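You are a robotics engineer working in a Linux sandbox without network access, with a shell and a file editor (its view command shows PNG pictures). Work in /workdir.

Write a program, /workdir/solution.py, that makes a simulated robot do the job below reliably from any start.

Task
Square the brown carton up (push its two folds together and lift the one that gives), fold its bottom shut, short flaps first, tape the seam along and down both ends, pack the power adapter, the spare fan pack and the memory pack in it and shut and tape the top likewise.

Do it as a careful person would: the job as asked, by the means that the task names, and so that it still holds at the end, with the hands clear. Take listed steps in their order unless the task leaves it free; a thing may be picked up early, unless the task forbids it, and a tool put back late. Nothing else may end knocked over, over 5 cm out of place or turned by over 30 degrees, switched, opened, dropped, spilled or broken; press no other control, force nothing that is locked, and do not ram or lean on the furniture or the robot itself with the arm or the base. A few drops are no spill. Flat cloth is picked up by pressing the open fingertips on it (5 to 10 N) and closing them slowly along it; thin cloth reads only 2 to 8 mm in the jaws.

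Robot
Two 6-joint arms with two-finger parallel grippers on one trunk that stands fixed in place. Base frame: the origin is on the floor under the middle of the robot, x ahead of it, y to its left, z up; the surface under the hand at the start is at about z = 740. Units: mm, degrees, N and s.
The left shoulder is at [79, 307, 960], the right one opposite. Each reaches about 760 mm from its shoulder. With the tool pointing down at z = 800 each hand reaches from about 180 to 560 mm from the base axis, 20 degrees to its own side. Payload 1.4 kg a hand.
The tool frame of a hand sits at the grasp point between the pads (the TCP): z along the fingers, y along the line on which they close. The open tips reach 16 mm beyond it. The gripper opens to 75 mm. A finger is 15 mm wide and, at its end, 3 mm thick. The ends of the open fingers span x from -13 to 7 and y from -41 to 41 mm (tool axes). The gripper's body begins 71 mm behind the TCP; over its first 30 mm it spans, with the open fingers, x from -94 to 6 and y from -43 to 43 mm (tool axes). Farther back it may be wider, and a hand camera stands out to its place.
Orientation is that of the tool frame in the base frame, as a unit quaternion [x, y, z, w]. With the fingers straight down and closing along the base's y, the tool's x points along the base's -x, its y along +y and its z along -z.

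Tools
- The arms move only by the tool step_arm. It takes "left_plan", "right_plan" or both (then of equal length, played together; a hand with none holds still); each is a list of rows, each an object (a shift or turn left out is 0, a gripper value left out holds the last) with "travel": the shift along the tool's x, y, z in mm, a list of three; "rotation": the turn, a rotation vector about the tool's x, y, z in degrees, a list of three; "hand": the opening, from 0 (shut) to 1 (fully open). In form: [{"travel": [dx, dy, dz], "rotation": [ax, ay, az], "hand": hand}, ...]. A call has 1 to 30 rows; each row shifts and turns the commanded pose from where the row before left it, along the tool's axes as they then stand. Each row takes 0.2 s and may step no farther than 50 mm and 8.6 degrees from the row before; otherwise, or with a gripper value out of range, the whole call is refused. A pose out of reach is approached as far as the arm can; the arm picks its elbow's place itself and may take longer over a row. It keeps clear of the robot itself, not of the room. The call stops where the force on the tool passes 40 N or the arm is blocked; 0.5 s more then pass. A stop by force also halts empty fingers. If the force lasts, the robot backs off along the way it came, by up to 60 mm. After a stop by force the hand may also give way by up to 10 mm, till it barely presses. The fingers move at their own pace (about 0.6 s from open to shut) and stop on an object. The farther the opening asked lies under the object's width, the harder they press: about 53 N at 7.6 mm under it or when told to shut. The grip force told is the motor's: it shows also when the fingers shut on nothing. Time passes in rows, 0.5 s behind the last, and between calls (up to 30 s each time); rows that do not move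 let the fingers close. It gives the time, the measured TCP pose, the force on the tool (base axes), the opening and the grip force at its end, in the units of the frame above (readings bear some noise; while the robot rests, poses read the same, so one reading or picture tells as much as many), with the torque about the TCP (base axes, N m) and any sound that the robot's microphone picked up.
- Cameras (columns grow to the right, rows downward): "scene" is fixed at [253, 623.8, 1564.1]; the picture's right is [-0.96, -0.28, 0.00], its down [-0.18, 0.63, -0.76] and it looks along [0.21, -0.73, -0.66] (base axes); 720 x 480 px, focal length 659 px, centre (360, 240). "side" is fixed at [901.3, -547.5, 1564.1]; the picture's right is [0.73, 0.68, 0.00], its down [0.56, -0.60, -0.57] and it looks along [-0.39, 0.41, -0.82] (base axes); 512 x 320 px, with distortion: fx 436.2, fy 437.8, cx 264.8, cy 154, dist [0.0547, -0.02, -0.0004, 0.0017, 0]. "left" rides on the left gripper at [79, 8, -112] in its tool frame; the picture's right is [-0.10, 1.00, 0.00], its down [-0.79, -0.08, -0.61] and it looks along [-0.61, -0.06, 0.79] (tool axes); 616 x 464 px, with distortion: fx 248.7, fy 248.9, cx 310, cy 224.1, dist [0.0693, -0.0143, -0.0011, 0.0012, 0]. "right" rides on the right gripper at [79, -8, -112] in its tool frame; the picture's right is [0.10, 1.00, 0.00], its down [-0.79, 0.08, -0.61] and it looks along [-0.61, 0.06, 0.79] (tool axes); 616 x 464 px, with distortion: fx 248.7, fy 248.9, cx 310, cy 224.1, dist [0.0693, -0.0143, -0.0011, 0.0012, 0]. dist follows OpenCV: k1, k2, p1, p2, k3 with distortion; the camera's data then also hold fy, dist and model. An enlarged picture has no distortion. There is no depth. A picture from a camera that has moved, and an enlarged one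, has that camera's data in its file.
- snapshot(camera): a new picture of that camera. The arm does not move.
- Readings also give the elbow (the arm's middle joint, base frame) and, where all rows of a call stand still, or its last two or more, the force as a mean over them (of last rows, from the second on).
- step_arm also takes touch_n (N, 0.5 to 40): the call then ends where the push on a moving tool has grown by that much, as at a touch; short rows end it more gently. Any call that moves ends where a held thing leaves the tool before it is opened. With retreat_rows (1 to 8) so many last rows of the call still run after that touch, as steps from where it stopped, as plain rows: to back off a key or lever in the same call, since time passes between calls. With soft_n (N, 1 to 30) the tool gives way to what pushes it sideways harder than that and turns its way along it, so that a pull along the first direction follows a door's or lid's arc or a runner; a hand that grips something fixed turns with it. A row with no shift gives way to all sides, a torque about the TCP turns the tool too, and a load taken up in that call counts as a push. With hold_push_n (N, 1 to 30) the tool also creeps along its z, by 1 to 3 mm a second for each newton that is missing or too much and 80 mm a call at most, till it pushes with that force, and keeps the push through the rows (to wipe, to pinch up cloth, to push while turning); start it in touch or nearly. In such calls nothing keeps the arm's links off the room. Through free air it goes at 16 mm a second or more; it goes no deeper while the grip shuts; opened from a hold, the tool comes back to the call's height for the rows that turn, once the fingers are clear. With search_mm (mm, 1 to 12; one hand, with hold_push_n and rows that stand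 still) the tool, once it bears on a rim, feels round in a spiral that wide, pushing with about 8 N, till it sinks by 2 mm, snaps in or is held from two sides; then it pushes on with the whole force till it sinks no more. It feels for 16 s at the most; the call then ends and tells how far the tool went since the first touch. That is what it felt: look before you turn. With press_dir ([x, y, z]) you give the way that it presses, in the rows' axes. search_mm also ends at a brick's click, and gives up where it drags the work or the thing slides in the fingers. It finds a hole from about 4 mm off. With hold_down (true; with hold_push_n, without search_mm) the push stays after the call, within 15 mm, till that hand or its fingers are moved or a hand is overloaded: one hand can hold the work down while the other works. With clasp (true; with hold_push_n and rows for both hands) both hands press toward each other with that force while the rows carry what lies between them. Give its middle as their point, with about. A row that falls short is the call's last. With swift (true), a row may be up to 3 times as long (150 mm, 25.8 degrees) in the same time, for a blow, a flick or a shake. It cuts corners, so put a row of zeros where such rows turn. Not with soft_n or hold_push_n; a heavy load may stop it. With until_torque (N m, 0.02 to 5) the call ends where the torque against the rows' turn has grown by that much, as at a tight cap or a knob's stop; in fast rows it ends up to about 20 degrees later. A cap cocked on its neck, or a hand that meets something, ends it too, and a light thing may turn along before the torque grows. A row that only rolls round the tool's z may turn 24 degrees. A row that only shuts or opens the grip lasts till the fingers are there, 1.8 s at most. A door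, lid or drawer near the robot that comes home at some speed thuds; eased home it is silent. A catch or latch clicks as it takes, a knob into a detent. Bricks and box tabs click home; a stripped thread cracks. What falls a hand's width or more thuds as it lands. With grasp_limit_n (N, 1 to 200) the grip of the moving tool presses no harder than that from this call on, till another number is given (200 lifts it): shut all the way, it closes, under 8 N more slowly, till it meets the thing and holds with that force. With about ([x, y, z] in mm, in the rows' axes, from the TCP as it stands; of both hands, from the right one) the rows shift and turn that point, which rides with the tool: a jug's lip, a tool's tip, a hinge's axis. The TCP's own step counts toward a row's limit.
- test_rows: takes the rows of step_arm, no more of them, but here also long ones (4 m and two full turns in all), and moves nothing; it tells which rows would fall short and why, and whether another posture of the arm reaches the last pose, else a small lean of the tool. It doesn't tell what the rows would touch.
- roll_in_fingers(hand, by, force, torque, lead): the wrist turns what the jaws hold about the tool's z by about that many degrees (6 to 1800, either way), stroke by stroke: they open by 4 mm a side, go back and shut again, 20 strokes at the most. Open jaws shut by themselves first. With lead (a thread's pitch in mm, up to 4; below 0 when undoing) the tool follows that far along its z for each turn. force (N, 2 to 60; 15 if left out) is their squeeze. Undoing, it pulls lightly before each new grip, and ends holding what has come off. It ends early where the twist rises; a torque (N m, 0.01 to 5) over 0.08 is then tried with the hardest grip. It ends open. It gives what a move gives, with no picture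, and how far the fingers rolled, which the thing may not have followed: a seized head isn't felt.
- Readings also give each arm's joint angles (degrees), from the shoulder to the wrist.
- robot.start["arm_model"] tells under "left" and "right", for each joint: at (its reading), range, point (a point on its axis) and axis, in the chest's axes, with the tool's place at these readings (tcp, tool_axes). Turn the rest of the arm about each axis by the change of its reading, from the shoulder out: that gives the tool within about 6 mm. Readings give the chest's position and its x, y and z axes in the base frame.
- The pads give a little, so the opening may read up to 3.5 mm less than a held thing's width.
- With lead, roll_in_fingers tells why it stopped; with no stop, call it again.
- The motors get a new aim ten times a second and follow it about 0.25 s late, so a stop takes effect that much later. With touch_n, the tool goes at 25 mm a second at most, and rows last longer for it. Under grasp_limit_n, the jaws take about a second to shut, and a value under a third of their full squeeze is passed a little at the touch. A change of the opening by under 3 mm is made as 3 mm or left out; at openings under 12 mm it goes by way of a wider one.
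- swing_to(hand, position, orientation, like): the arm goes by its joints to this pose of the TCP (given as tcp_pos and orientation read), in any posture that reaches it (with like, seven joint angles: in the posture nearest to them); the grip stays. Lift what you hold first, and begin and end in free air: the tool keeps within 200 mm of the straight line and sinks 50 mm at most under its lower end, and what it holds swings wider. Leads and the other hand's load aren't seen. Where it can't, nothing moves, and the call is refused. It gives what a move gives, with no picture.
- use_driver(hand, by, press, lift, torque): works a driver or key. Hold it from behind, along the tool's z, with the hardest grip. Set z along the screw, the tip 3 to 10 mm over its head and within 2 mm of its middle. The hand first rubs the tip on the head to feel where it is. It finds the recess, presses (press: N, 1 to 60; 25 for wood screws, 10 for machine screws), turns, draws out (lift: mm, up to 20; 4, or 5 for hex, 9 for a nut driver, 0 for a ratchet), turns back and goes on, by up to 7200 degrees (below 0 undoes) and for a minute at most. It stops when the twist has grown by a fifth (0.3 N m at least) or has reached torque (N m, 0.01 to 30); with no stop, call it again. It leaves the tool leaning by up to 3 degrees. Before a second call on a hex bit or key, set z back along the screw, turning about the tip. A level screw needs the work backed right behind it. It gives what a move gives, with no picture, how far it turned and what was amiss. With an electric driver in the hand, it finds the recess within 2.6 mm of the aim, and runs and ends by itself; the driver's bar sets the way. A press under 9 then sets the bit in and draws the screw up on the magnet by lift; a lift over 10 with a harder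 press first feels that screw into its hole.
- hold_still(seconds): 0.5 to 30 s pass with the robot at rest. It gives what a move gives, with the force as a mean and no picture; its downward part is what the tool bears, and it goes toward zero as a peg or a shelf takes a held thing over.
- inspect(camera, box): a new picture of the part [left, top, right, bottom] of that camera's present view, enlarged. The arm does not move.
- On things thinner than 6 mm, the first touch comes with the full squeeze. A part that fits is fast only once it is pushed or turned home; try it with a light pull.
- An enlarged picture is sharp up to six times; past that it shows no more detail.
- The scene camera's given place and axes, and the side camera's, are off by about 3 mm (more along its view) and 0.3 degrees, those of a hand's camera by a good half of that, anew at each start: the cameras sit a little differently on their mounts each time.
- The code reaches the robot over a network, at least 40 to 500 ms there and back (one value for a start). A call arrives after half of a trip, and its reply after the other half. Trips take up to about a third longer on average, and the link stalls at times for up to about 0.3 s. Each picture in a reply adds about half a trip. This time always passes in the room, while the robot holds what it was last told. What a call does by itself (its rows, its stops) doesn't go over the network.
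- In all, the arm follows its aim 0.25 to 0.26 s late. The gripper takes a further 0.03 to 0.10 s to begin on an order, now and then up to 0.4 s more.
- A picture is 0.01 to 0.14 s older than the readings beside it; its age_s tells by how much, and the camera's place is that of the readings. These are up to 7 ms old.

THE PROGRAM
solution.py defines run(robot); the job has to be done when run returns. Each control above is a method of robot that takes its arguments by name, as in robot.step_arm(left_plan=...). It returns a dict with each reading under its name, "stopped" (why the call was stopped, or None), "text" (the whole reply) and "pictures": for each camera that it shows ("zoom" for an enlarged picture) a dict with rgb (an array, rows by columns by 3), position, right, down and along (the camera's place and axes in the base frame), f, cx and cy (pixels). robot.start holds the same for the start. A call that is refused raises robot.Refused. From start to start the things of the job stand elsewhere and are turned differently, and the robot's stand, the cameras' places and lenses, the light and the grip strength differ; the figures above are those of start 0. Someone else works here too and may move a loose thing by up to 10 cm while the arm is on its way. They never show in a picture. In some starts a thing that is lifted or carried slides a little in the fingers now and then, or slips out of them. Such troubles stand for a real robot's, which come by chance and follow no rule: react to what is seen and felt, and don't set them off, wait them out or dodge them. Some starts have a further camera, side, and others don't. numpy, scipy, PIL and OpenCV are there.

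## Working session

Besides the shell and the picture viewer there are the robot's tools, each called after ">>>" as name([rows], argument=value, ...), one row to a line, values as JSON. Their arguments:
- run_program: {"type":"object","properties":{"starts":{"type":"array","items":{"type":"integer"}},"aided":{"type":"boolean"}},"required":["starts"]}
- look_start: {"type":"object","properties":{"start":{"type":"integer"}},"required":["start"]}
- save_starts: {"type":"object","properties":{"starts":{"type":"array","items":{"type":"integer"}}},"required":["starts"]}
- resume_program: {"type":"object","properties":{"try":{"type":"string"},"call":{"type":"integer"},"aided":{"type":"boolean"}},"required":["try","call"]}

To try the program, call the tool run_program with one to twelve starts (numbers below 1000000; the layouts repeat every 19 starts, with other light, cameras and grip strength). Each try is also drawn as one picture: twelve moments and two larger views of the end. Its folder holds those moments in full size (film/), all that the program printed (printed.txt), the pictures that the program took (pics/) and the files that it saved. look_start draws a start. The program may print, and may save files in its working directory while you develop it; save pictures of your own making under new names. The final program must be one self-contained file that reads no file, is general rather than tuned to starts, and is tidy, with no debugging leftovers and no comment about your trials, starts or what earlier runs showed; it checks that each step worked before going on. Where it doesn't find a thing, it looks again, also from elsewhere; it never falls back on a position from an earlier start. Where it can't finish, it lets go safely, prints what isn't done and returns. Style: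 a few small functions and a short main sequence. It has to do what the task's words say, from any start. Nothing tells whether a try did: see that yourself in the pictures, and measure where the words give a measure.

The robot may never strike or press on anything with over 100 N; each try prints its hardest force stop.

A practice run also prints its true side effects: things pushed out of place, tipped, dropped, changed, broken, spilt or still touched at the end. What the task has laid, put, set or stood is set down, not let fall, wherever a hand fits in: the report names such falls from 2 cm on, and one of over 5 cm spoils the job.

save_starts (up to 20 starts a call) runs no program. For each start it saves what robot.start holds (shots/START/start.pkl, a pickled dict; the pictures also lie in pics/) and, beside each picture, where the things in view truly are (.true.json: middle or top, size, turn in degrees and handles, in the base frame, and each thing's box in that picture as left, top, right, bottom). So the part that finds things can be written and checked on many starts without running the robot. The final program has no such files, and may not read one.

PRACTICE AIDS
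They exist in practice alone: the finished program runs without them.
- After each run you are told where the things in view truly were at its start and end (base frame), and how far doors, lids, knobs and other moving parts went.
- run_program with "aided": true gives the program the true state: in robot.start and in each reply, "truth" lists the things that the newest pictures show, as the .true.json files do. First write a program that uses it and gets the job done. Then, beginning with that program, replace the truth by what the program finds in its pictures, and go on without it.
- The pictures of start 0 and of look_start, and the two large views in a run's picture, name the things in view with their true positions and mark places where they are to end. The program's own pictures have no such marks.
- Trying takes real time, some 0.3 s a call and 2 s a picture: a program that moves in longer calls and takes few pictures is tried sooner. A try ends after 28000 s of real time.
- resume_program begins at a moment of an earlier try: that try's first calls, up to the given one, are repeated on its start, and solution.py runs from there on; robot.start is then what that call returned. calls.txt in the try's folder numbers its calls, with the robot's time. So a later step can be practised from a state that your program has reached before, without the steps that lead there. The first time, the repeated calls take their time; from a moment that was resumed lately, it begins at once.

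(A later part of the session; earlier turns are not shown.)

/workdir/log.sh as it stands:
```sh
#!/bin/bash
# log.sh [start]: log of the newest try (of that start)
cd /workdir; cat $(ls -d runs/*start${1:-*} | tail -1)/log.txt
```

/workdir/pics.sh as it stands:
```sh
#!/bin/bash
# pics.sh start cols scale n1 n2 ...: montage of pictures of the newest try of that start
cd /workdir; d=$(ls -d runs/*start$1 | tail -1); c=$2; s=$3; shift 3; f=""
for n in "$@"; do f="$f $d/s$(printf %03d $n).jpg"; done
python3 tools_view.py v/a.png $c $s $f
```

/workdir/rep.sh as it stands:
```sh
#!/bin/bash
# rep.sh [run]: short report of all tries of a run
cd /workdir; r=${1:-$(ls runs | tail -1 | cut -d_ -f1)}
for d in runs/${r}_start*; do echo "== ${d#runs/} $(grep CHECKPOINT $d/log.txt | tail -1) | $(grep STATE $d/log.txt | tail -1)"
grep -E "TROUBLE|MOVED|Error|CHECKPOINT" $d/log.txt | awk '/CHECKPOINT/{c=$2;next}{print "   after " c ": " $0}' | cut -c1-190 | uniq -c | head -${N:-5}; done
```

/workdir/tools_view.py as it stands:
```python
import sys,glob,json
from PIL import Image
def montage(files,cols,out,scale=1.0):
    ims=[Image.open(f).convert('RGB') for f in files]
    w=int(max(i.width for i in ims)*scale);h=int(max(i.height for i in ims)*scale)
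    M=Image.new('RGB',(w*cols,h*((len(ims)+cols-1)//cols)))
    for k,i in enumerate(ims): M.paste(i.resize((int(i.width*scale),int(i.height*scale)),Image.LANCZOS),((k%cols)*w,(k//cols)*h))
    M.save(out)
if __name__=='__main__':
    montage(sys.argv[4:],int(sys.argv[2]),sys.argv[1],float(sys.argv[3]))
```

```bash
cd /workdir; N=6 ./rep.sh; ./log.sh 102 | sed -n '/CHECKPOINT packed /,$p' | cut -c1-200 | head -50
```

```text
== 092_start100 CHECKPOINT end 659 t 1518.2 | STATE at [ 428.1 -119.6  794.7] [-1. 90. 90. 86. 90. 90. 90. 80. 87.]
      1    after turned: TROUBLE the power adapter lies where it cannot be gripped < best_hold approach take stow pack_in
== 092_start101 CHECKPOINT end 561 t 1199.1 | STATE at [ 430.8 -165.6  794.5] [-1. 90. 90. 86. 88. 90. 90. 90. 84.]
== 092_start102 CHECKPOINT packed 359 t 878.4 | STATE at [ 420.8 -114.7  794.4] [-1. -0.  1.  6. -1. 90. 90. 88. 91.]
      7    after packed: TROUBLE the flaps do not stay folded < shut_flaps doing steps <module> _run_code
      1    after packed:     if not attempt(cell, step, *a): raise RuntimeError('gave up')
      1    after packed: RuntimeError: gave up
== 092_start103 CHECKPOINT end 493 t 1141.6 | STATE at [ 428.1 -163.1  794.4] [-1. 90. 90. 85. 90. 90. 90. 89. 83.]
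== 092_start104 CHECKPOINT end 644 t 1368.6 | STATE at [487.9 -84.1 795.3] [-1. 90. 90. 86. 89. 90. 90. 80. 87.]
      1    after shut: TROUBLE the tape gun slipped out of the right hand < lose_hold go put_back tape doing
== 092_start105 CHECKPOINT shut2 374 t 829.9 | STATE at [ 427.5 -117.   795.6] [-1. 92. 85. 50. 50. 90. 90. 88. 88.]
      1    after shut2: TROUBLE a move was stopped: out of reach < stay let_go put put_back tape
      1    after shut2: TROUBLE the tape gun is not gripped < take take_gun tape doing steps
      4    after shut2: TROUBLE the tape does not hold < tape doing steps <module> _run_code
      1    after shut2: TROUBLE a move was stopped: stopped in row 9 (right hand): the arm was blocked; the commanded pose is now the measured < roll lay_tape tape
      1    after shut2: TROUBLE a hand cannot reach its aim < go put_back tape doing
      2    after shut2: TROUBLE a hand cannot reach its aim < go put_back draw_back withdraw doing
== 092_start106 CHECKPOINT end 533 t 1362.2 | STATE at [ 429.9 -123.   794.7] [-1. 90. 90. 86. 88. 90. 90. 91. 89.]
== 092_start111 CHECKPOINT standing 113 t 240.1 | STATE at [483.  -78.  868.9] [ 4.  0.  1.  1. -1. -0. -1. -1.  1.]
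      7    after standing: TROUBLE a move was stopped: stopped in row 30 (left hand): the arm was blocked (hand on something outside); the comman < fold_long fold_long_flaps shut_flaps
      1    after standing:     if not attempt(cell, step, *a): raise RuntimeError('gave up')
      1    after standing: RuntimeError: gave up
CHECKPOINT packed 359 t 878.4
see116 scene carton 0.90/64 d4.4 at [ 422.9 -114.5  794.4] [-1. -1.  1.  6. -1. 90. 90. 88. 91.]
see117 right carton 0.87/103 d3.3 at [ 421.4 -113.   794.4] [-1. -1.  1.  6. -1. 90. 90. 88. 91.]
see118 scene carton 0.91/64 d3.7 at [ 422.9 -114.4  794.4] [-1. -1.  1.  6. -1. 90. 90. 88. 91.]
see119 right carton 0.84/110 d4.3 at [ 422.6 -113.5  794.4] [-1. -0.  1.  6. -1. 90. 90. 88. 91.]
[366] r 134,17,106 F1,2,0 | 
[367] r 105,15,98 F6,-2,21 | 
[368] r 106,16,155 F1,2,-1 | 
see120 scene carton 0.98/53 d6.7 at [ 433.2 -123.8  794.5] [-2. 30.  1.  4. -1. 90. 90. 88. 91.]
see121 right carton 0.79/111 d1.5 at [ 431.9 -122.4  794.5] [-4. 30.  1.  4. -1. 90. 90. 88. 91.]
see122 scene carton 0.95/62 d3.7 at [ 433.5 -125.5  794.6] [-4. 30.  1.  4. -1. 90. 90. 88. 91.]
see123 right carton 0.74/105 d2.1 at [ 434.5 -127.3  794.6] [-3. 30. -3.  5. -1. 90. 90. 88. 91.]
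[374] r 128,24,100 F0,1,0 w75 | 
[375] r 100,19,36 F0,-1,8 w75 | 
[376] r 99,24,150 F-1,-3,0 w75 | 
see124 scene carton 0.92/61 d3.5 at [ 434.3 -126.6  794.5] [-3. 30. -3.  5. -1. 90. 90. 88. 91.]
see125 right carton 0.75/148 d1.5 at [ 434.5 -126.9  794.6] [-3. 29. -3.  5. -1. 90. 90. 88. 90.]
see126 scene carton 0.92/61 d3.4 at [ 434.4 -126.7  794.6] [-3. 29. -3.  5. -1. 90. 90. 88. 90.]
see127 right carton 0.73/104 d1.8 at [ 434.8 -127.6  794.5] [-3. 29. -3.  5. -1. 90. 90. 88. 90.]
[382] r 129,24,101 F-1,2,-1 w75 | 
[383] r 99,21,36 F1,3,10 w75 | 
[384] r 100,23,150 F-1,3,-1 w75 | 
see128 scene carton 0.89/58 d3.4 at [ 434.6 -126.9  794.5] [-3. 29. -3.  5. -1. 90. 90. 88. 90.]
see129 right carton 0.71/140 d1.4 at [ 434.5 -126.8  794.6] [-3. 29. -3.  5. -1. 90. 90. 88. 90.]
see130 scene carton 0.90/57 d3.4 at [ 434.6 -126.9  794.6] [-3. 29. -3.  5. -1. 90. 90. 88. 90.]
see131 right carton 0.76/125 d1.5 at [ 434.7 -127.2  794.7] [-3. 29. -3.  6. -1. 90. 90. 88. 90.]
[390] r 127,22,103 F0,0,0 w75 | 
[391] r 99,21,36 F1,1,10 w75 | 
[392] r 100,24,151 F0,2,-2 w75 | 
see132 scene carton 0.92/57 d3.4 at [ 434.7 -127.1  794.7] [-3. 29. -3.  5. -1. 90. 90. 88. 90.]
see133 right carton 0.74/143 d1.4 at [ 434.6 -127.   794.7] [-3. 29. -3.  6. -1. 90. 90. 88. 90.]
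see134 scene carton 0.92/56 d3.4 at [ 434.7 -127.   794.7] [-3. 29. -3.  6. -1. 90. 90. 88. 90.]
see135 right carton 0.76/125 d1.5 at [ 434.8 -127.2  794.8] [-3. 29. -3.  6. -1. 90. 90. 88. 90.]
[398] r 128,22,103 F0,0,0 w75 | 
[399] r 99,21,36 F0,0,11 w75 | 
[400] r 101,23,151 F0,-3,2 w75 | 
see136 scene carton 0.92/57 d3.4 at [ 434.8 -127.1  794.8] [-3. 29. -3.  6. -1. 90. 90. 88. 90.]
see137 right carton 0.75/143 d1.4 at [ 434.6 -126.7  794.8] [-3. 29. -3.  6. -1. 90. 90. 88. 90.]
see138 scene carton 0.92/56 d3.4 at [ 434.9 -127.1  794.8] [-3. 29. -3.  6. -1. 90. 90. 88. 90.]
see139 right carton 0.77/127 d1.4 at [ 434.9 -127.2  794.8] [-3. 29. -2.  6. -1. 90. 90. 88. 90.]
[406] r 128,23,102 F-1,0,1 w75 | 
[407] r 99,20,36 F1,0,10 w75 | 
[408] r 100,18,35 F-1,2,17 w75 | 
[409] r 98,16,34 F0,7,16 w54 | 
[410] r 113,14,31 F-1,1,15 w34 | 
[411] r 104,14,28 F1,2,7 w74 | 
[412] r 99,23,150 F0,1,-1 w74 | 
see140 scene carton 0.89/55 d4.7 at [ 435.  -126.9  794.8] [-3.  0.  0. -1.  0. 90. 90. 88. 90.]
see141 right carton 0.99/198 d1.7 at [ 436.5 -128.2  794.7] [ -1. -11.   1.  -2.  -1.  90.  90.  88.  90.]
see142 scene carton 0.89/58 d3.3 at [ 436.6 -128.6  794.7] [ -1. -11.   1.  -2.  -1.  90.  90.  88.  90.]
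```

```bash
cd /workdir && ./pics.sh 102 3 0.68 116 117 119 120 121 123 125 141 142; ./log.sh 102 | sed -n '/CHECKPOINT turned /,/CHECKPOINT packed/p' | cut -c1-200 | grep -v "^see.*\(pack\|adapter\)" | tail -48;  ./log.sh 102 | sed -n '/CHECKPOINT packed /,$p' | cut -c1-200 | sed -n 50,75p
```

```text
[303] l 120,-253,6 F0,0,0 w71 | 
[304] l 119,-252,-33 F0,0,1 w71 | 
[305] l 120,-249,-35 F1,1,1 w46 | 
[306] l 126,-248,-30 F2,3,-2 w46 | 
[307] l 125,-247,9 F0,0,-3 w46 | 
see101 scene carton 0.93/100 d3.5 at [ 422.8 -114.   794.7] [-1. -0.  1.  7. -1. 90. 90. 88. 91.]
see102 left carton 0.78/69 d3.5 at [ 423.2 -115.   794.4] [-0.  0.  1.  6. -1. 90. 90. 88. 91.]
[312] l -68,37,10 F-5,0,-2 w46 | 
[313] l -73,37,-19 F-1,-1,-2 w46 | 
[314] l -73,37,-19 F0,1,2 w46 | 
[315] l -72,37,-20 F1,0,0 w58 | 
[316] l 29,21,157 F-2,0,0 w58 | 
see103 left carton 0.83/157 d2.4 at [ 422.  -112.8  794.5] [-1. -0.  1.  6. -1. 90. 90. 88. 91.]
INSIDE power adapter 0.76
STATE at [ 422.  -112.8  794.5] [-1. -0.  1.  6. -1. 90. 90. 88. 91.]
CHECKPOINT pack1 318 t 784.9
[324] l 303,-93,3 F0,-1,1 w75 | 
[325] l 304,-92,-36 F-1,0,2 w75 | 
[326] l 305,-90,-37 F1,1,1 w55 | 
[327] l 306,-90,-23 F1,1,-1 w55 | 
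[328] l 304,-90,17 F-1,-2,0 w55 | 
see107 scene carton 0.92/101 d2.8 at [ 422.7 -114.4  794.3] [-1. -0.  1.  6. -1. 90. 90. 88. 91.]
see108 left carton 0.71/44 d2.8 at [ 422.6 -114.2  794.6] [-1. -0.  1.  6. -1. 90. 90. 88. 91.]
[332] l -76,-31,22 F-3,0,-1 w55 | 
[333] l -78,-32,-10 F-1,-1,0 w55 | 
[334] l -73,-34,-18 F4,0,1 w55 | 
[335] l -75,-34,-15 F1,-1,0 w68 | 
[336] l 29,-20,159 F-3,-1,1 w68 | 
see109 left carton 0.99/159 d2.2 at [ 420.7 -114.6  794.5] [-1. -0.  1.  6. -1. 90. 90. 88. 91.]
INSIDE fan pack 0.53
STATE at [ 420.7 -114.6  794.5] [-1. -0.  1.  6. -1. 90. 90. 88. 91.]
CHECKPOINT pack2 338 t 831.8
[344] l 252,-197,5 F1,1,0 w68 | 
[345] l 252,-197,-34 F0,0,1 w68 | 
[346] l 252,-196,-35 F0,0,0 w43 | 
[347] l 252,-195,-22 F-1,0,0 w43 | 
[348] l 253,-195,17 F0,-1,-1 w43 | 
see113 scene carton 0.93/105 d2.8 at [ 422.6 -114.4  794.4] [-1. -0.  1.  6. -1. 90. 90. 88. 91.]
see114 left carton 0.79/71 d2.8 at [ 422.7 -114.4  794.5] [-1. -0.  1.  6. -1. 90. 90. 88. 91.]
[353] l -77,-24,51 F-2,0,0 w43 | 
[354] l -78,-24,14 F-1,-1,0 w43 | 
[355] l -75,-24,6 F-1,0,1 w43 | 
[356] l -74,-24,5 F1,0,0 w56 | 
[357] l 28,-15,159 F-2,0,1 w56 | 
see115 left carton 0.98/156 d2.0 at [ 420.8 -114.7  794.4] [-1. -0.  1.  6. -1. 90. 90. 88. 91.]
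INSIDE memory pack 0.55
STATE at [ 420.8 -114.7  794.4] [-1. -0.  1.  6. -1. 90. 90. 88. 91.]
CHECKPOINT packed 359 t 878.4
see142 scene carton 0.89/58 d3.3 at [ 436.6 -128.6  794.7] [ -1. -11.   1.  -2.  -1.  90.  90.  88.  90.]
see143 right carton NO
[418] r 134,16,107 F0,0,1 | 
[419] r 115,15,108 F5,-1,23 | 
[420] r 110,15,156 F0,0,0 | 
see144 scene carton 0.92/59 d4.6 at [ 437.  -129.1  794.7] [-1. 30.  1.  1. -1. 90. 90. 89. 90.]
see145 right carton NO
see146 scene carton 0.92/60 d4.4 at [ 437.1 -129.1  794.6] [-1. 30.  1.  1. -1. 90. 90. 89. 90.]
see147 right carton 0.91/131 d2.1 at [ 437.1 -129.   794.5] [-1. 30. -1.  1. -3. 90. 90. 89. 90.]
[426] r 128,23,101 F0,1,-1 w75 | 
[427] r 102,21,36 F1,0,10 w75 | 
[428] r 105,18,34 F1,4,17 w75 | 
[429] r 104,16,34 F0,6,16 w46 | 
[430] r 120,15,29 F3,0,16 w34 | 
[431] r 110,15,28 F2,2,8 w75 | 
[432] r 100,24,150 F0,3,-2 w75 | 
see148 scene carton 0.91/59 d4.5 at [ 437.7 -128.9  794.5] [-0. 92. -1. -1. -3. 90. 90. 89. 90.]
see149 right carton 0.75/131 d1.8 at [ 438.3 -128.4  794.4] [-0. 92.  1. -1. -1. 90. 90. 89. 90.]
see150 scene carton 0.91/59 d3.4 at [ 438.1 -129.4  794.4] [-0. 92.  1. -1. -1. 90. 90. 89. 90.]
see151 right carton 0.98/121 d1.8 at [ 437.9 -129.3  794.3] [-0. 92.  0.  1. -1. 90. 90. 89. 90.]
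[438] r -128,15,106 F1,3,0 | 
[439] r -102,11,103 F-5,2,17 | 
[440] r -103,16,160 F1,2,-1 | 
see152 scene carton 0.92/66 d4.2 at [ 423.2 -113.1  794.2] [ 2. -8.  0.  6.  0. 90. 90. 89. 90.]
see153 right carton 1.00/114 d1.9 at [ 421.8 -111.2  794.2] [-0. -7.  1.  6. -1. 90. 90. 88. 90.]
see154 scene carton 0.93/66 d3.2 at [ 421.4 -110.4  794.1] [-0. -8.  1.  6. -1. 90. 90. 88. 90.]
```

View /workdir/v/a.png

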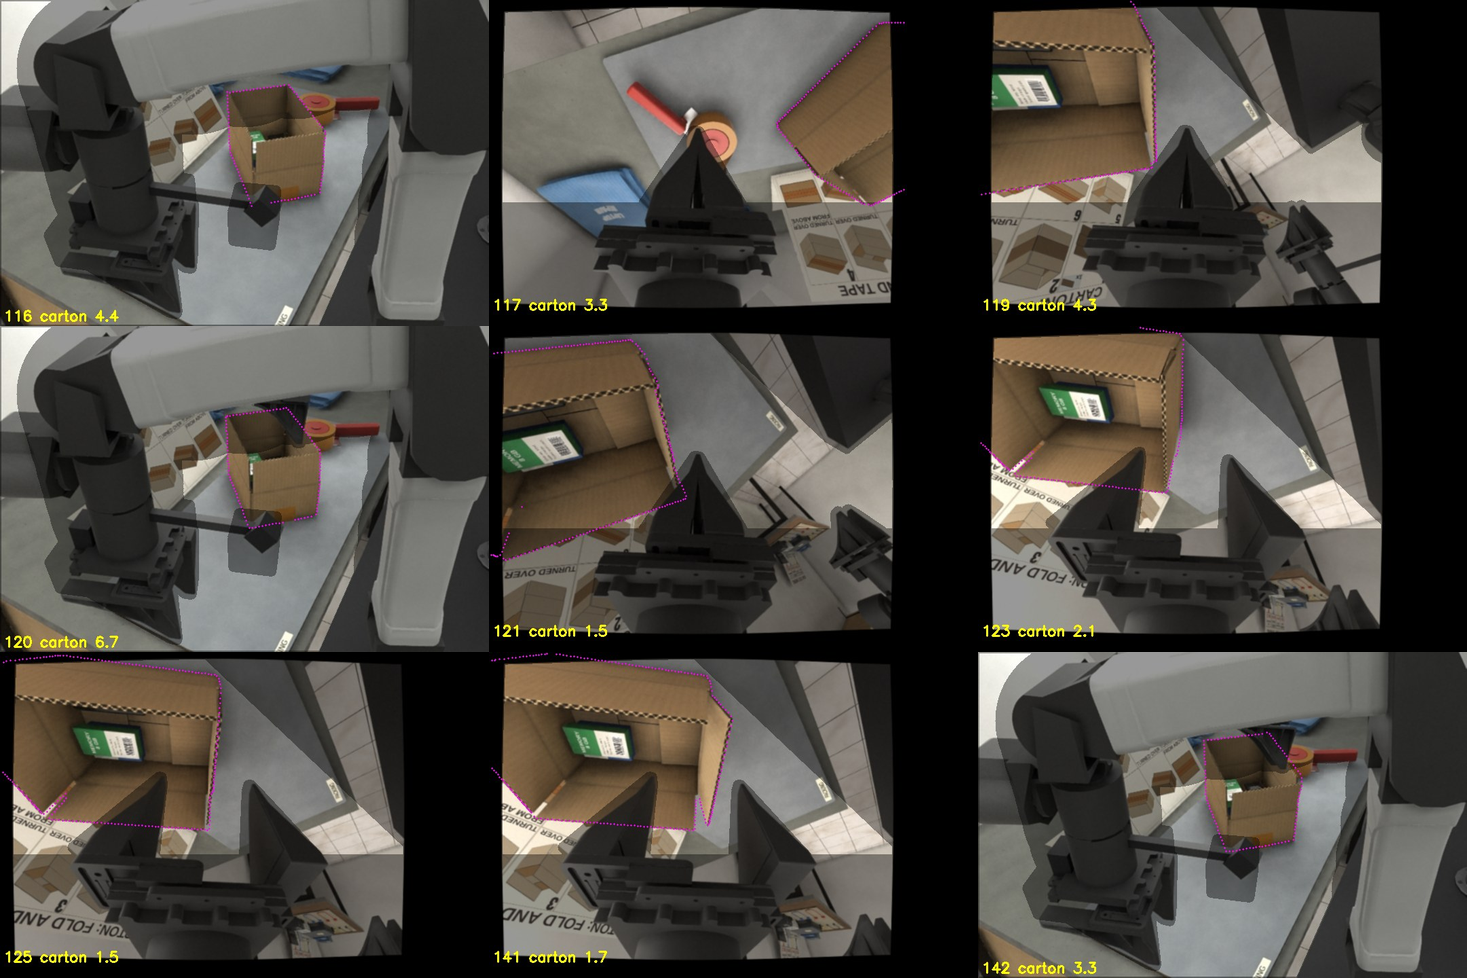

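```bash
cd /workdir && for s in 102 111; do ./log.sh $s | sed -n '/CHECKPOINT room /,/CHECKPOINT standing/p' | cut -c1-200 | tail -42; done; grep -h "back top flap\|front top flap" runs/09[12]*/*.txt | head -0
```

```text
CHECKPOINT room 47 t 97.0
see30 scene carton 1.00/41 d4.3 at [ 369.3 -136.7  754.3] [88.  0.  0.  1. -0. -0.  0. -0. -1.]
see31 left carton 0.99/122 d2.8 at [ 370.6 -136.4  754.3] [88.  1.  0.  1.  0. -0.  0. -0. -1.]
see32 right carton 0.98/125 d2.4 at [ 370.1 -136.5  754.3] [88.  1.  0.  1.  0. -0. -0.  0. -1.]
[53] l 132,76,11 F1,-4,1 r -278,76,3 F0,0,0 | 
[54] l 118,76,9 F9,-10,3 r -215,-20,0 F-9,-6,0 | 
[55] l 120,76,9 F5,-7,3 r -107,-70,2 F-3,-10,2 | 
[56] l 265,-42,10 F0,-1,1 | 
[57] r -4,-14,5 F-4,-2,1 | 
[58] r -4,-14,5 F-3,-2,0 | 
[59] r -147,-60,5 F1,0,-1 | 
[60] r -162,-131,3 F0,0,0 | 
see33 left carton 0.93/139 d4.7 at [397.4 -50.2 826.4] [-0. -0.  0.  0.  0. -0.  0.  0.  0.]
see34 left carton 0.99/149 d2.1 at [397.4 -47.3 826.6] [ 2. -0.  0. -1.  0. -0.  0.  0. -0.]
see35 scene carton 0.89/117 d3.3 at [397.5 -45.3 826.4] [ 2. -0.  1. -1.  0.  0. -0.  0. -0.]
see36 left carton 0.99/180 d2.5 at [396.8 -44.6 826.9] [ 2. -0.  1. -0.  0. -0. -0.  0. -1.]
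[69] l 0,-89,80 F1,0,1 w60 | 
[70] l 1,-102,78 F0,1,2 w18 | 
[71] l -5,-125,67 F0,0,-1 w6 | 
[73] l 1,-185,-79 F2,3,3 w2 | 
see37 left carton NO
HOLD carton 0,0,0 0,0,0
[75] l -4,-78,65 F0,0,1 w2 | 
[76] l -7,-79,60 F3,0,7 w2 | 
[77] l -1,-76,103 F1,0,0 w40 | 
[78] l 44,-75,156 F0,0,0 w40 | 
see38 left carton 0.95/131 d5.0 at [ 425.7 -117.9  869.5] [14. -0. -0.  0.  0. -1. -0.  0.  0.]
see39 left carton 0.96/132 d2.6 at [ 425.3 -117.9  868.7] [14. -1.  1. -0.  1. -2. -0.  1.  0.]
STATE at [ 425.3 -117.9  868.7] [14. -1.  1. -0.  1. -2. -0.  1.  0.]
CHECKPOINT standing 82 t 180.9
CHECKPOINT room 78 t 156.4
see52 scene carton 0.97/78 d2.4 at [ 523.3 -203.7  754.2] [88.  0.  0.  1.  1. -0.  0.  0. -1.]
see53 left carton 0.99/139 d2.8 at [ 523.  -204.5  754.4] [88.  0.  1.  1.  1. -0.  0.  0. -1.]
see54 right carton 0.97/121 d2.2 at [ 523.1 -204.   754.4] [88.  1.  1.  1.  1. -0.  0.  0. -1.]
[84] l 135,78,11 F1,-2,3 r -280,73,3 F0,-1,0 | 
[86] l 118,78,9 F9,-7,5 r -209,-24,3 F-8,-5,1 | 
[87] l 120,77,8 F3,-5,0 r -106,-71,3 F-2,-8,1 | 
[88] l 268,-31,12 F0,1,0 | 
[89] r -6,-10,10 F-4,-3,4 | 
[90] r -6,-10,10 F-1,-3,0 | 
[91] r -146,-59,6 F3,0,-3 | 
[92] r -163,-126,5 F0,0,1 | 
see55 left carton 0.92/144 d1.9 at [ 531.6 -106.   826.6] [ 2. -0.  1. -0.  0.  0.  0.  0. -0.]
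see56 scene carton NO
see57 left carton 0.98/162 d5.4 at [ 532.5 -102.9  826.7] [ 2. -0.  1. -0.  0.  0.  0.  0. -0.]
[100] l 2,-80,88 F2,0,2 w60 | 
[101] l -1,-100,85 F0,1,-1 w3 | 
[102] l -1,-103,83 F-1,-1,0 w3 | 
[104] l 77,-185,2 F0,2,2 w3 | 
see58 left carton 0.99/72 d5.2 at [485.1 -78.2 921.1] [ 2. -1.  1. -0.  0.  0. -2.  0.  0.]
HOLD carton -2,-1,-2 -2,-1,0
[106] l 6,-80,50 F-1,0,0 w3 | 
[107] l 3,-80,37 F-1,0,3 w3 | 
[108] l 6,-81,93 F1,0,0 w40 | 
[109] l 49,-81,154 F0,-1,-1 w40 | 
see59 left carton 0.95/112 d5.0 at [484.1 -77.7 869.3] [ 5. -1. -0.  1. -1. -1. -2.  0.  1.]
see60 left carton 0.99/208 d1.8 at [483.  -78.  868.9] [ 4.  0.  1.  1. -1. -0. -1. -1.  1.]
STATE at [483.  -78.  868.9] [ 4.  0.  1.  1. -1. -0. -1. -1.  1.]
CHECKPOINT standing 113 t 240.1
```

```bash
cd /workdir && ./log.sh 102 | sed -n '/CHECKPOINT taped /,/CHECKPOINT turned/p' | cut -c1-200 | tail -42;  ./log.sh 111 | sed -n '/CHECKPOINT standing /,$p' | cut -c1-200 | head -64
```

```text
CHECKPOINT taped 265 t 656.6
see86 left carton 0.80/99 d2.8 at [ 440.3 -138.2  868.8] [ 1. 90. 90. 89. 89. -1.  1.  1.  8.]
see87 scene carton 0.92/96 d3.5 at [ 442.1 -135.3  868.7] [ 1. 90. 90. 89. 89. -1.  1.  1.  8.]
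see88 left carton NO
see89 right carton 1.00/146 d1.4 at [ 441.2 -134.8  869. ] [ 0. 90. 90. 89. 89. -1.  1.  1.  7.]
[274] l 117,-56,11 F8,-1,-1 r -113,-54,18 F-9,-1,1 | 
[275] l 150,-114,17 F0,1,0 r -144,-104,19 F0,0,-1 | 
see90 left carton 0.83/111 d6.9 at [ 453.7 -106.9  826.5] [-0. -0.  1.  7.  1. 90. 90. 89. 89.]
see91 left carton 0.80/107 d2.9 at [ 451.2 -106.9  826.6] [-0. -1.  1.  6.  1. 90. 90. 89. 89.]
see92 scene carton 0.98/114 d2.2 at [ 450.  -106.4  826.2] [-0. -1.  1.  7.  1. 90. 90. 88. 90.]
see93 left carton 0.91/136 d1.5 at [ 449.8 -106.4  826.3] [-0. -1.  2.  7.  1. 90. 90. 88. 90.]
see94 scene carton 0.99/116 d2.7 at [ 449.5 -105.1  826.3] [-0. -1.  2.  7.  1. 90. 90. 88. 91.]
see95 left carton 0.99/158 d2.5 at [ 449.3 -105.3  826.4] [-0. -1.  2.  7.  1. 90. 90. 88. 91.]
[287] l 2,-84,84 F1,0,0 w60 | 
[288] l 2,-91,83 F1,-1,0 w11 | 
[289] l 0,-103,81 F-1,0,0 w3 | 
[290] l 32,-116,-41 F3,1,2 w3 | 
see96 left carton 0.92/103 d5.3 at [ 420.5 -111.4  851.6] [-1. -1.  2.  7. -0. 90. 90. 88. 91.]
HOLD carton 1,-1,-2 -2,-3,0
[292] l 4,-81,59 F0,0,1 w3 | 
[293] l 2,-80,36 F0,-1,2 w3 | 
[294] l 6,-81,97 F0,-1,1 w40 | 
[295] l 45,-81,165 F-1,-1,-1 w40 | 
see97 left carton 0.83/110 d2.4 at [ 423.  -114.2  795.2] [-1. -1.  0.  7. -1. 90. 90. 88. 91.]
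STATE at [ 423.  -114.2  795.2] [-1. -1.  0.  7. -1. 90. 90. 88. 91.]
CHECKPOINT turned 297 t 734.4
CHECKPOINT standing 113 t 240.1
see61 scene carton NO
see62 right carton 0.99/86 d6.1 at [482.4 -77.4 868.9] [ 5.  0.  1.  1. -1. -0. -1. -1.  1.]
see63 scene carton 0.89/183 d3.5 at [483.3 -76.7 868.8] [ 5.  1.  1.  1.  1. -0. -1.  0.  1.]
see64 right carton 0.96/198 d2.5 at [483.  -76.1 868.7] [ 5.  0.  1. -1.  0. -0. -1.  0.  1.]
[120] r 133,17,108 F0,1,0 | 
[121] r 68,18,52 F-1,-2,5 | 
[122] r 108,15,157 F0,-3,1 | 
see65 scene carton 0.91/170 d3.4 at [487.4 -80.5 868.7] [ 3. 92.  2. -0. -0. -0. -1. -0.  1.]
see66 right carton 0.99/123 d3.0 at [487.9 -81.1 868.7] [ 3. 92.  3. -1. -0. -0. -1. -0.  1.]
see67 scene carton 0.94/145 d3.1 at [487.8 -80.9 868.6] [ 3. 92.  3. -2. -0.  0. -1. -0.  1.]
see68 right carton 0.95/194 d1.8 at [487.8 -81.1 868.6] [ 3. 92.  1. -2. -0.  0. -1. -0.  0.]
[128] r -129,14,106 F-1,-2,1 | 
[129] r -59,13,47 F-1,-2,5 | 
[130] r -103,14,156 F2,4,-2 | 
see69 scene carton 0.99/165 d3.4 at [485.8 -78.  868.6] [ 2. 92. 42. -1. -0.  0. -1. -0.  0.]
see70 right carton 0.93/167 d2.0 at [485.9 -79.2 868.8] [ 2. 92. 43. -2. -0.  0. -1.  0.  0.]
see71 left carton 0.92/133 d2.3 at [484.7 -80.9 868.4] [ 2. 92. 43. -1. -1.  0. -1.  1.  0.]
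see72 scene carton 0.99/170 d2.7 at [485.6 -79.1 868.4] [ 2. 92. 43. -1. -1.  0. -1.  1.  0.]
see73 right carton 0.91/202 d1.6 at [485.8 -79.4 868.6] [ 2. 92. 44. -1. -1. -0. -1.  1.  0.]
[138] r -93,-22,113 F0,-1,1 | 
[139] r -56,-17,35 F-1,-1,4 | 
[141] l 58,97,129 F1,0,0 | 
[143] l 53,54,110 F10,4,20 | 
[144] r -57,11,51 F-1,-4,11 | 
[145] l 100,39,154 F-2,-1,0 | 
[147] l 53,-102,127 F0,0,0 | 
[149] l 68,-17,26 F0,1,7 | 
[150] l 98,-41,151 F0,0,-1 | 
[151] r -57,50,144 F1,2,-2 | 
see74 scene carton 0.93/148 d3.4 at [498.6 -67.8 868.5] [-2. 90. 85. 50. -1.  0. -0.  1.  0.]
see75 right carton 0.97/200 d1.5 at [498.3 -68.7 868.3] [-2. 92. 43.  1. -2.  0. -0.  2.  0.]
see76 left carton 0.73/154 d1.7 at [497.4 -70.  868.3] [-2. 92. 54.  1. -2. -0. -0.  2.  0.]
see77 scene carton 0.98/173 d2.6 at [498.  -68.7 868.1] [-2. 92. 54.  1. -2. -0.  0.  2.  0.]
see78 right carton 0.85/180 d1.9 at [498.  -68.1 868.1] [-2. 92. 54.  1. -2. -0. -0.  2.  0.]
[159] r -94,-22,111 F0,3,-1 | 
[160] r -53,-16,34 F0,1,3 | 
[162] l 52,99,130 F1,0,0 | 
[163] l 47,53,113 F9,5,20 | 
[164] r -57,4,51 F0,-9,8 | 
[165] l 98,39,155 F-2,-1,1 | 
[167] l 61,-102,127 F2,1,0 | 
[169] l 70,-14,27 F0,0,6 | 
[170] l 101,-41,153 F-2,-1,0 | 
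[171] r -61,50,145 F-1,-2,1 | 
see79 scene carton 0.96/135 d3.5 at [510.3 -60.9 868.1] [-2. 92. 54.  1.  0. -0.  0.  2.  0.]
see80 right carton 0.97/209 d1.3 at [510.2 -60.5 867.9] [-2. 92. 54.  1. -0. -0.  0.  2.  0.]
see81 scene carton 0.97/100 d3.0 at [510.2 -60.2 867.8] [-2. 92. 54.  1.  0. -0.  0.  2.  0.]
see82 left carton 0.92/54 d2.7 at [510.1 -60.3 867.7] [-2. 92. 61.  1. -0. -0.  0.  2.  0.]
see83 right carton 1.00/142 d1.8 at [509.7 -61.8 868. ] [-2. 92. 62.  1. -1. -0.  1.  3.  0.]
[180] l 111,-10,-18 F5,-2,-1 r -114,1,-27 F-8,0,0 | 
[181] l 150,1,35 F1,0,-1 r -145,0,31 F-5,-3,0 | 
see84 left carton 0.74/164 d2.9 at [486.  -84.7 869.1] [ 1. 92. 62.  1. -2. -2. -1.  3.  0.]
see85 left carton 0.92/143 d2.1 at [485.5 -86.7 869.1] [ 2. 92. 62.  1. -1. -2. -1.  2.  2.]
see86 scene carton 0.98/167 d3.2 at [486.3 -84.4 868.9] [ 2. 92. 62.  1. -1. -2.  0.  2.  1.]
see87 right carton 0.95/196 d2.0 at [486.5 -83.4 868.7] [ 2. 92. 62.  1. -1. -2.  0.  2.  5.]
[191] r -94,-21,113 F1,0,0 | 
[192] r -54,-17,33 F-1,-1,5 | 
[194] l 60,98,129 F0,0,1 | 
[196] l 51,52,112 F9,3,20 | 
[197] r -56,6,49 F1,-1,6 | 
[198] l 101,40,155 F0,1,0 | 
[200] l 53,-100,129 F1,1,0 | 
      [201] stopped in row 30 (left hand): the arm was blocked (hand on something outside); the commanded pose is now the measured one
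```

```bash
cd /workdir && ./log.sh 102 | sed -n '/CHECKPOINT standing /,/CHECKPOINT shut /p' | cut -c1-200 | head -90; ./pics.sh 111 3 0.68 65 66 68 69 70 73
```

```text
CHECKPOINT standing 82 t 180.9
see40 scene carton 1.00/72 d4.3 at [ 425.5 -116.9  868.7] [14. -1.  1.  1.  1. -2. -0.  1.  0.]
see41 right carton 0.90/95 d4.6 at [ 425.7 -115.9  868.7] [14. -1.  1.  1.  1. -2. -0.  1. -0.]
see42 scene carton 0.99/71 d4.0 at [ 425.6 -116.7  868.7] [14. -1.  1.  1.  1. -2. -0.  1. -0.]
see43 right carton 0.96/226 d2.5 at [ 424.7 -115.4  869. ] [14. -1.  1. -0.  3. -1. -0.  1.  0.]
[89] r 135,14,107 F0,3,-1 | 
[90] r 79,15,62 F2,0,8 | 
[91] r 108,15,158 F-1,0,-1 | 
see44 scene carton 0.92/60 d6.0 at [ 449.9 -144.   869. ] [13. 92. 85. 50.  0. -1. -0.  1.  0.]
see45 right carton 0.81/109 d7.3 at [ 448.6 -135.3  869. ] [ 7. 92. 85. 50.  5. -2. -0.  1.  1.]
see46 left carton NO
see47 left carton 0.74/130 d2.1 at [ 446.8 -140.1  869. ] [ 7. 92. 85. 50.  2. -1. -0.  1.  1.]
see48 scene carton NO
see49 right carton NO
see50 right carton 0.74/115 d2.7 at [ 445.9 -137.6  868.7] [ 6. 92. 85. 50.  2. -1. -0.  1.  1.]
[104] r -98,-22,114 F2,3,-1 | 
[105] r -56,-22,35 F0,-1,2 | 
[107] l 65,99,129 F0,0,1 | 
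[109] l 44,45,109 F3,4,16 | 
[110] r -60,-4,57 F0,-4,7 | 
[111] l 102,43,157 F-2,0,0 | 
[113] l 45,-97,131 F0,0,0 | 
[115] l 84,-24,14 F3,0,6 | 
[116] l 93,-38,156 F-1,0,0 | 
[117] r -54,49,148 F-2,-3,1 | 
see51 scene carton 0.82/112 d4.3 at [ 491.7 -151.6  868.7] [ 8.  0. -1.  0. -6. -1. -0.  1.  1.]
see52 right carton 0.87/167 d4.0 at [ 492.1 -148.9  868.1] [11. 21. -1. -2. -6. -1. -0.  2.  1.]
see53 scene carton 0.77/65 d4.6 at [ 492.7 -152.1  868.2] [11. 21. -1. -2. -6. -1. -0.  2.  1.]
see54 left carton 1.00/33 d5.3 at [ 492.3 -151.1  868.6] [11. 21. -1. -3. -6. -1. -0.  2.  1.]
see55 right carton 0.83/136 d2.3 at [ 492.7 -149.3  868.8] [11. 21. -1. -3. -5. -0.  1.  2.  1.]
[127] l 110,-3,-19 F5,0,0 r -119,-1,-23 F-6,1,0 | 
[128] l 149,2,35 F-1,-1,-1 r -148,-1,32 F-1,-1,0 | 
see56 left carton 0.95/142 d2.6 at [ 423.9 -122.2  868.9] [11. 21. -1. -2. -2. -1.  1.  2.  2.]
see57 scene carton 0.97/68 d4.3 at [ 424.  -121.1  868.9] [11. 21. -0. -2. -2. -1.  1.  2.  4.]
see58 right carton 0.99/245 d1.9 at [ 424.5 -119.5  868.6] [11. 20. -0. -3. -1. -1.  1.  2.  6.]
[136] r 132,15,107 F0,-2,1 | 
[137] r 83,13,63 F5,2,8 | 
[138] r 106,15,157 F0,0,0 | 
see59 scene carton 0.97/65 d4.8 at [ 436.8 -138.2  868.8] [ 9. 30. -1. -2. -6.  0.  1.  2.  6.]
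see60 right carton 0.95/208 d2.1 at [ 436.5 -138.6  868.7] [ 6. 23. -1. -4.  0. -1.  1.  2.  7.]
see61 scene carton 1.00/68 d3.6 at [ 436.5 -139.1  868.7] [ 6. 23. -1. -4.  0. -1.  1.  2.  7.]
see62 right carton 0.98/190 d2.1 at [ 436.7 -139.2  868.8] [ 6. 23.  1. -4.  0. -1.  1.  2.  7.]
[144] r 134,21,104 F-1,-2,1 w75 | 
[145] r 98,22,25 F1,1,3 w75 | 
[146] r 98,20,9 F1,0,4 w75 | 
[147] r 93,20,1 F-1,-1,1 w46 | 
      [148] stopped in row 8 (right hand): the held thing left the tool; the commanded pose is now the measured one
[149] r 111,20,-2 F-1,1,1 w10 | 
[150] r 100,22,8 F-1,0,1 w75 | 
[151] r 102,21,151 F0,1,-1 w75 | 
see63 scene carton 1.00/65 d4.8 at [ 440.8 -136.5  868.8] [ 5. 92.  1. -4.  0. -1.  1.  2.  7.]
see64 right carton 0.95/181 d2.5 at [ 439.2 -133.9  868.9] [ 3. 95.  0. -4.  1. -0.  1.  3.  7.]
see65 scene carton 1.00/66 d3.6 at [ 439.2 -134.   868.9] [ 3. 95.  0. -4.  1. -1.  1.  3.  7.]
see66 right carton 0.92/211 d1.5 at [ 439.7 -136.3  868.7] [ 2. 95. -0. -2. -1. -1.  1.  1.  6.]
[157] r -130,14,109 F0,0,2 | 
[158] r -61,11,49 F-1,-1,6 | 
[159] r -105,16,154 F0,0,0 | 
see67 scene carton 1.00/66 d4.7 at [ 435.2 -132.3  868.6] [ 2. 95. 42. -4.  1. -2.  1.  1.  7.]
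see68 right carton 0.93/222 d1.4 at [ 435.2 -131.7  868.6] [ 2. 99. 41. -2. -1. -1.  1.  0.  7.]
see69 left carton 0.97/166 d2.1 at [ 433.3 -135.3  868.4] [ 2. 98. 41. -2. -2. -1.  1.  0.  7.]
see70 scene carton 0.99/108 d3.0 at [ 435.1 -132.1  868.3] [ 2. 98. 41. -2. -2. -1.  1.  0.  7.]
see71 right carton 0.75/142 d1.8 at [ 434.9 -131.7  868.6] [ 2. 99. 41. -2. -2. -1.  1.  0.  7.]
[167] r -95,-22,113 F-1,-3,2 | 
[168] r -57,-20,40 F-2,-1,4 | 
[170] l 59,99,128 F-1,-1,0 | 
[172] l 57,19,50 F-1,0,8 | 
[173] r -53,29,48 F-1,-1,11 | 
[174] l 100,41,155 F-2,0,0 | 
[176] l 51,-98,127 F0,1,0 | 
[178] l 55,-20,50 F0,0,8 | 
[179] l 96,-39,155 F-1,0,-1 | 
[180] r -55,48,145 F2,3,-2 | 
see72 scene carton 0.98/133 d3.5 at [ 436.8 -130.8  868.5] [ 1. 90. 85. 53. 49. -1.  1.  1.  8.]
see73 right carton 0.87/123 d1.5 at [ 436.5 -131.2  868.5] [ 0. 90. 85. 53. 49. -1.  1.  1.  8.]
STATE at [ 436.5 -131.2  868.5] [ 0. 90. 85. 53. 49. -1.  1.  1.  8.]
CHECKPOINT shut 182 t 448.7
```

View /workdir/v/a.png

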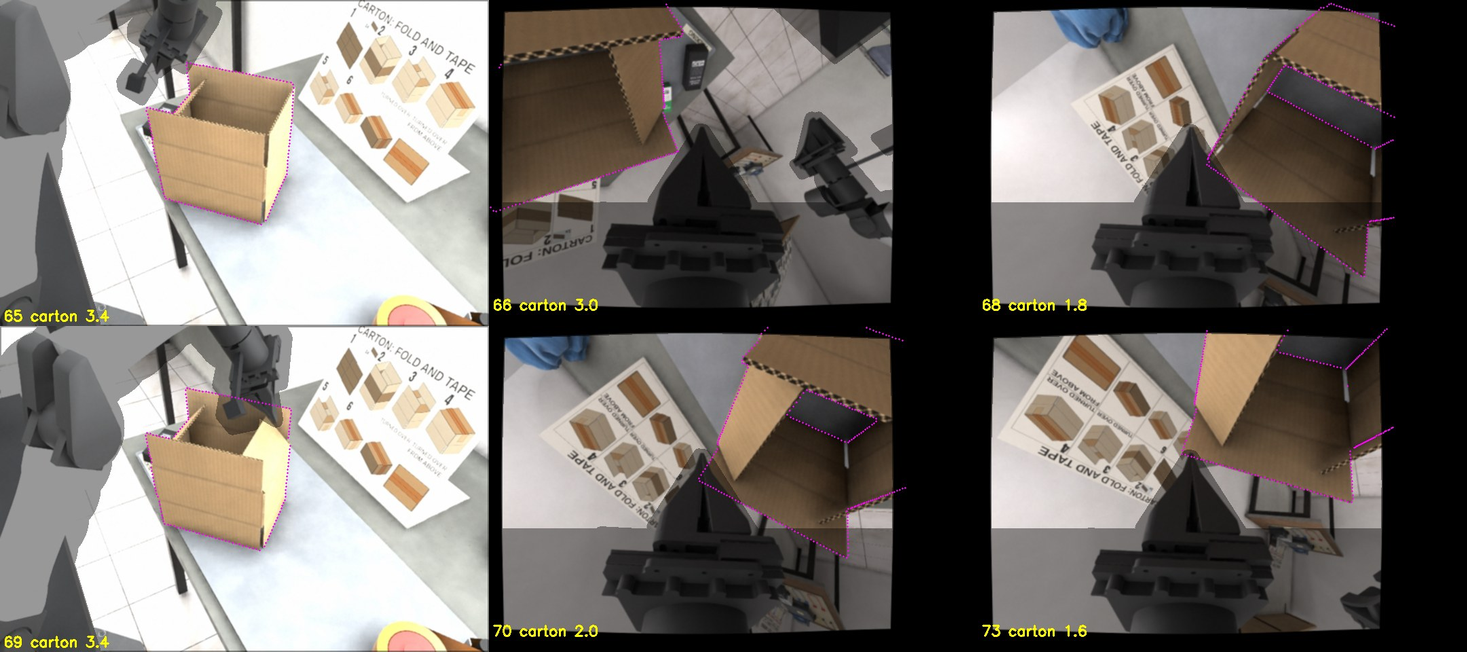

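```bash
cd /workdir && ./log.sh 105 | sed -n '/CHECKPOINT packed /,$p' | cut -c1-200 | grep -v heard | head -64; ./log.sh 105 | grep -B6 -A6 "TROUBLE a move was stopped: out of reach < stay" | cut -c1-220;  ./log.sh 105 | tail -22 | cut -c1-200
```

```text
CHECKPOINT packed 351 t 784.4
see110 scene carton 0.98/106 d3.2 at [ 423.7 -112.9  795.8] [-1. -1.  1.  2. -0. 90. 90. 88. 88.]
see111 right carton 0.97/116 d2.3 at [ 423.5 -112.8  795.6] [-0. -1.  0.  2.  1. 90. 90. 88. 88.]
see112 scene carton 0.96/72 d3.1 at [ 423.7 -112.9  795.6] [-0. -2.  0.  2.  1. 90. 90. 88. 88.]
see113 right carton 0.99/127 d2.9 at [ 423.5 -112.6  795.7] [-0. -0.  0.  2.  1. 90. 90. 88. 88.]
[358] r 133,14,109 F0,-1,1 | 
[359] r 61,9,61 F0,1,12 | 
[360] r 105,15,156 F1,4,-2 | 
see114 scene carton 0.96/71 d3.5 at [ 424.  -113.   795.7] [-0. 30.  0.  2.  1. 90. 90. 88. 88.]
see115 right carton 0.98/133 d2.6 at [ 423.6 -112.8  795.7] [-0. 30.  0.  1. -1. 90. 90. 88. 88.]
see116 scene carton 0.72/50 d4.1 at [ 423.8 -112.8  795.7] [-0. 30.  0.  1. -1. 90. 90. 88. 88.]
see117 right carton 0.80/141 d1.3 at [ 424.6 -113.5  795.6] [-0. 30.  1.  1. -0. 90. 90. 88. 88.]
[366] r 127,20,102 F0,0,0 w75 | 
[367] r 96,20,27 F0,0,3 w75 | 
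[368] r 95,20,6 F0,1,3 w75 | 
[369] r 89,21,1 F0,-3,3 w43 | 
[370] r 103,21,-1 F-1,0,3 w10 | 
[371] r 93,22,8 F0,1,0 w75 | 
[372] r 99,22,153 F0,4,-2 w75 | 
see118 scene carton 0.93/54 d3.4 at [ 427.5 -117.   795.6] [-1. 92. 85. 50. 50. 90. 90. 88. 88.]
see119 right carton NO
STATE at [ 427.5 -117.   795.6] [-1. 92. 85. 50. 50. 90. 90. 88. 88.]
CHECKPOINT shut2 374 t 829.9
see120 right tape gun 0.81/98 d1.7 at [ 458.5 -588.1  777.2] y24
see121 scene tape gun 0.91/50 d5.7 at [ 458.4 -587.6  777.2] y24
see122 right tape gun 1.00/146 d0.8 at [ 457.  -588.9  777.3] y24
[382] r -369,349,10 F0,1,1 w57 | 
[383] r -368,350,-28 F-1,1,1 w57 | 
[384] r -368,350,-30 F-1,0,0 w22 | 
[385] r -462,178,1 F1,1,-5 w22 | 
[386] r -459,179,45 F-1,0,-5 w22 | 
see123 scene carton 0.90/38 d4.4 at [ 427.6 -117.4  795.6] [-1. 92. 85. 50. 50. 90. 90. 88. 88.]
see124 left carton NO
see125 right carton NO
see126 right tape gun 0.93/84 d7.1 at [ 595.4 -287.2  964.3] y123
HOLD tape gun -1,-1,-2 0,0,-1
[394] l 87,-5,51 F-1,0,1 w72 | 
[395] l 82,-5,37 F-3,0,2 w42 | 
[396] l 56,-6,-12 F-1,1,7 w42 | 
[397] r -154,-6,2 F-2,-1,-4 w22 | 
[398] r -141,-2,2 F-1,0,-3 w22 | 
[399] r -120,3,0 F-3,1,-4 w22 | 
[400] r -89,7,14 F-3,0,-5 w22 | 
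[401] r -89,5,40 F-3,0,-5 w22 | 
[402] r -126,-11,55 F1,2,-5 w22 | 
[403] r -129,-5,73 F-2,-1,-3 w22 | 
[404] r -109,-3,74 F-2,-3,-3 w22 | 
[405] r -93,33,29 F-1,0,-4 w22 | 
[406] r -90,40,16 F-6,1,-2 w22 | 
[407] r -87,49,19 F-9,-1,-2 w22 | 
[408] l 102,-20,88 F0,0,-1 w42 | 
[409] l 77,-81,112 F2,0,3 | 
[410] l 48,-69,106 F7,-1,14 | 
[411] l 47,-69,106 F5,-1,13 | 
[412] r -12,65,-8 F-3,0,-3 w22 | 
[413] r -11,67,3 F-6,2,-4 w22 | 
[414] r -4,59,21 F-7,2,-1 w22 | 
[415] r 9,52,36 F-9,3,-1 w22 | 
[416] r 28,47,55 F-9,3,2 w22 | 
[417] r 40,42,60 F-8,3,-4 w22 | 
[418] r 128,-14,59 F-2,1,-3 w22 | 
[419] r 127,-13,62 F0,0,2 w22 | 
[420] r 122,4,74 F-3,0,6 w22 | 
[421] r 104,6,79 F3,-2,7 w22 | 
[427] l 75,-90,112 F1,5,1 | 
[429] r 179,-10,114 F0,-1,-4 w22 | 
[432] r -466,177,22 F1,0,-3 w22 | 
[433] r -469,176,19 F3,2,0 w22 | 
[434] r -377,348,-18 F1,2,1 w22 | 
      [435] right hand out of reach, approached as far as the arm can: row 1 (row 1: the arm can't take that pose from this posture; short by 0.0 mm and 5.0 degrees)
TROUBLE a move was stopped: out of reach < stay let_go put put_back tape
[435] r -378,348,-16 F0,1,0 w52 | 
PRINT Trouble: a move was stopped: out of reach.
[436] l 477,-250,268 F0,1,-1 | 
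[437] r -370,355,60 F0,0,-1 w52 | 
see127 left carton 0.96/126 d14.4 at [349.6  92.6 795.5] [-0.  0.  4.  2.  0. 90. 90. 88. 88.]
see128 left carton 0.89/133 d2.8 at [355.5  96.  795.6] [-1.  2.  7. -2.  1. 90. 90. 88. 88.]
[1678] r 129,-2,12 F-4,2,-5 w22 | 
[1679] l 72,-108,95 F0,1,-1 | 
[1681] r 178,-13,124 F1,-2,-3 w22 | 
TROUBLE a hand cannot reach its aim < go put_back tape doing
PRINT Trouble: a hand cannot reach its aim.
[1682] l 470,-247,264 F0,-1,-1 | 
[1683] r 190,2,203 F0,0,-3 w22 | 
TROUBLE a hand cannot reach its aim < go put_back draw_back withdraw doing
[1684] r 198,22,280 F0,-1,-4 w22 | 
TROUBLE a hand cannot reach its aim < go put_back draw_back withdraw doing
      [1685] right hand out of reach, approached as far as the arm can: row 7 (row 7: the arm would meet the robot's body; short by 4.0 mm and 0.0 degrees)
TROUBLE a move was stopped: out of reach < draw_back withdraw doing
[1685] r 201,46,352 F-1,0,-5 w22 | 
Traceback (most recent call last):
  File "solution.py", line 1970, in steps
    VERBOSE[0] = n != 'surveyed'; f(cell); checkpoint(cell, n)
  File "solution.py", line 2033, in <lambda>
    steps(begin(robot), *[(n, lambda c, s=s: doing(c, *s[1:])) for n, s in zip(LABELS, STEPS)], ('home', lambda c: doing(c, return_gun)), ('end', withdraw))
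  File "solution.py", line 2029, in doing
    if not attempt(cell, step, *a): raise RuntimeError('gave up')
RuntimeError: gave up
```

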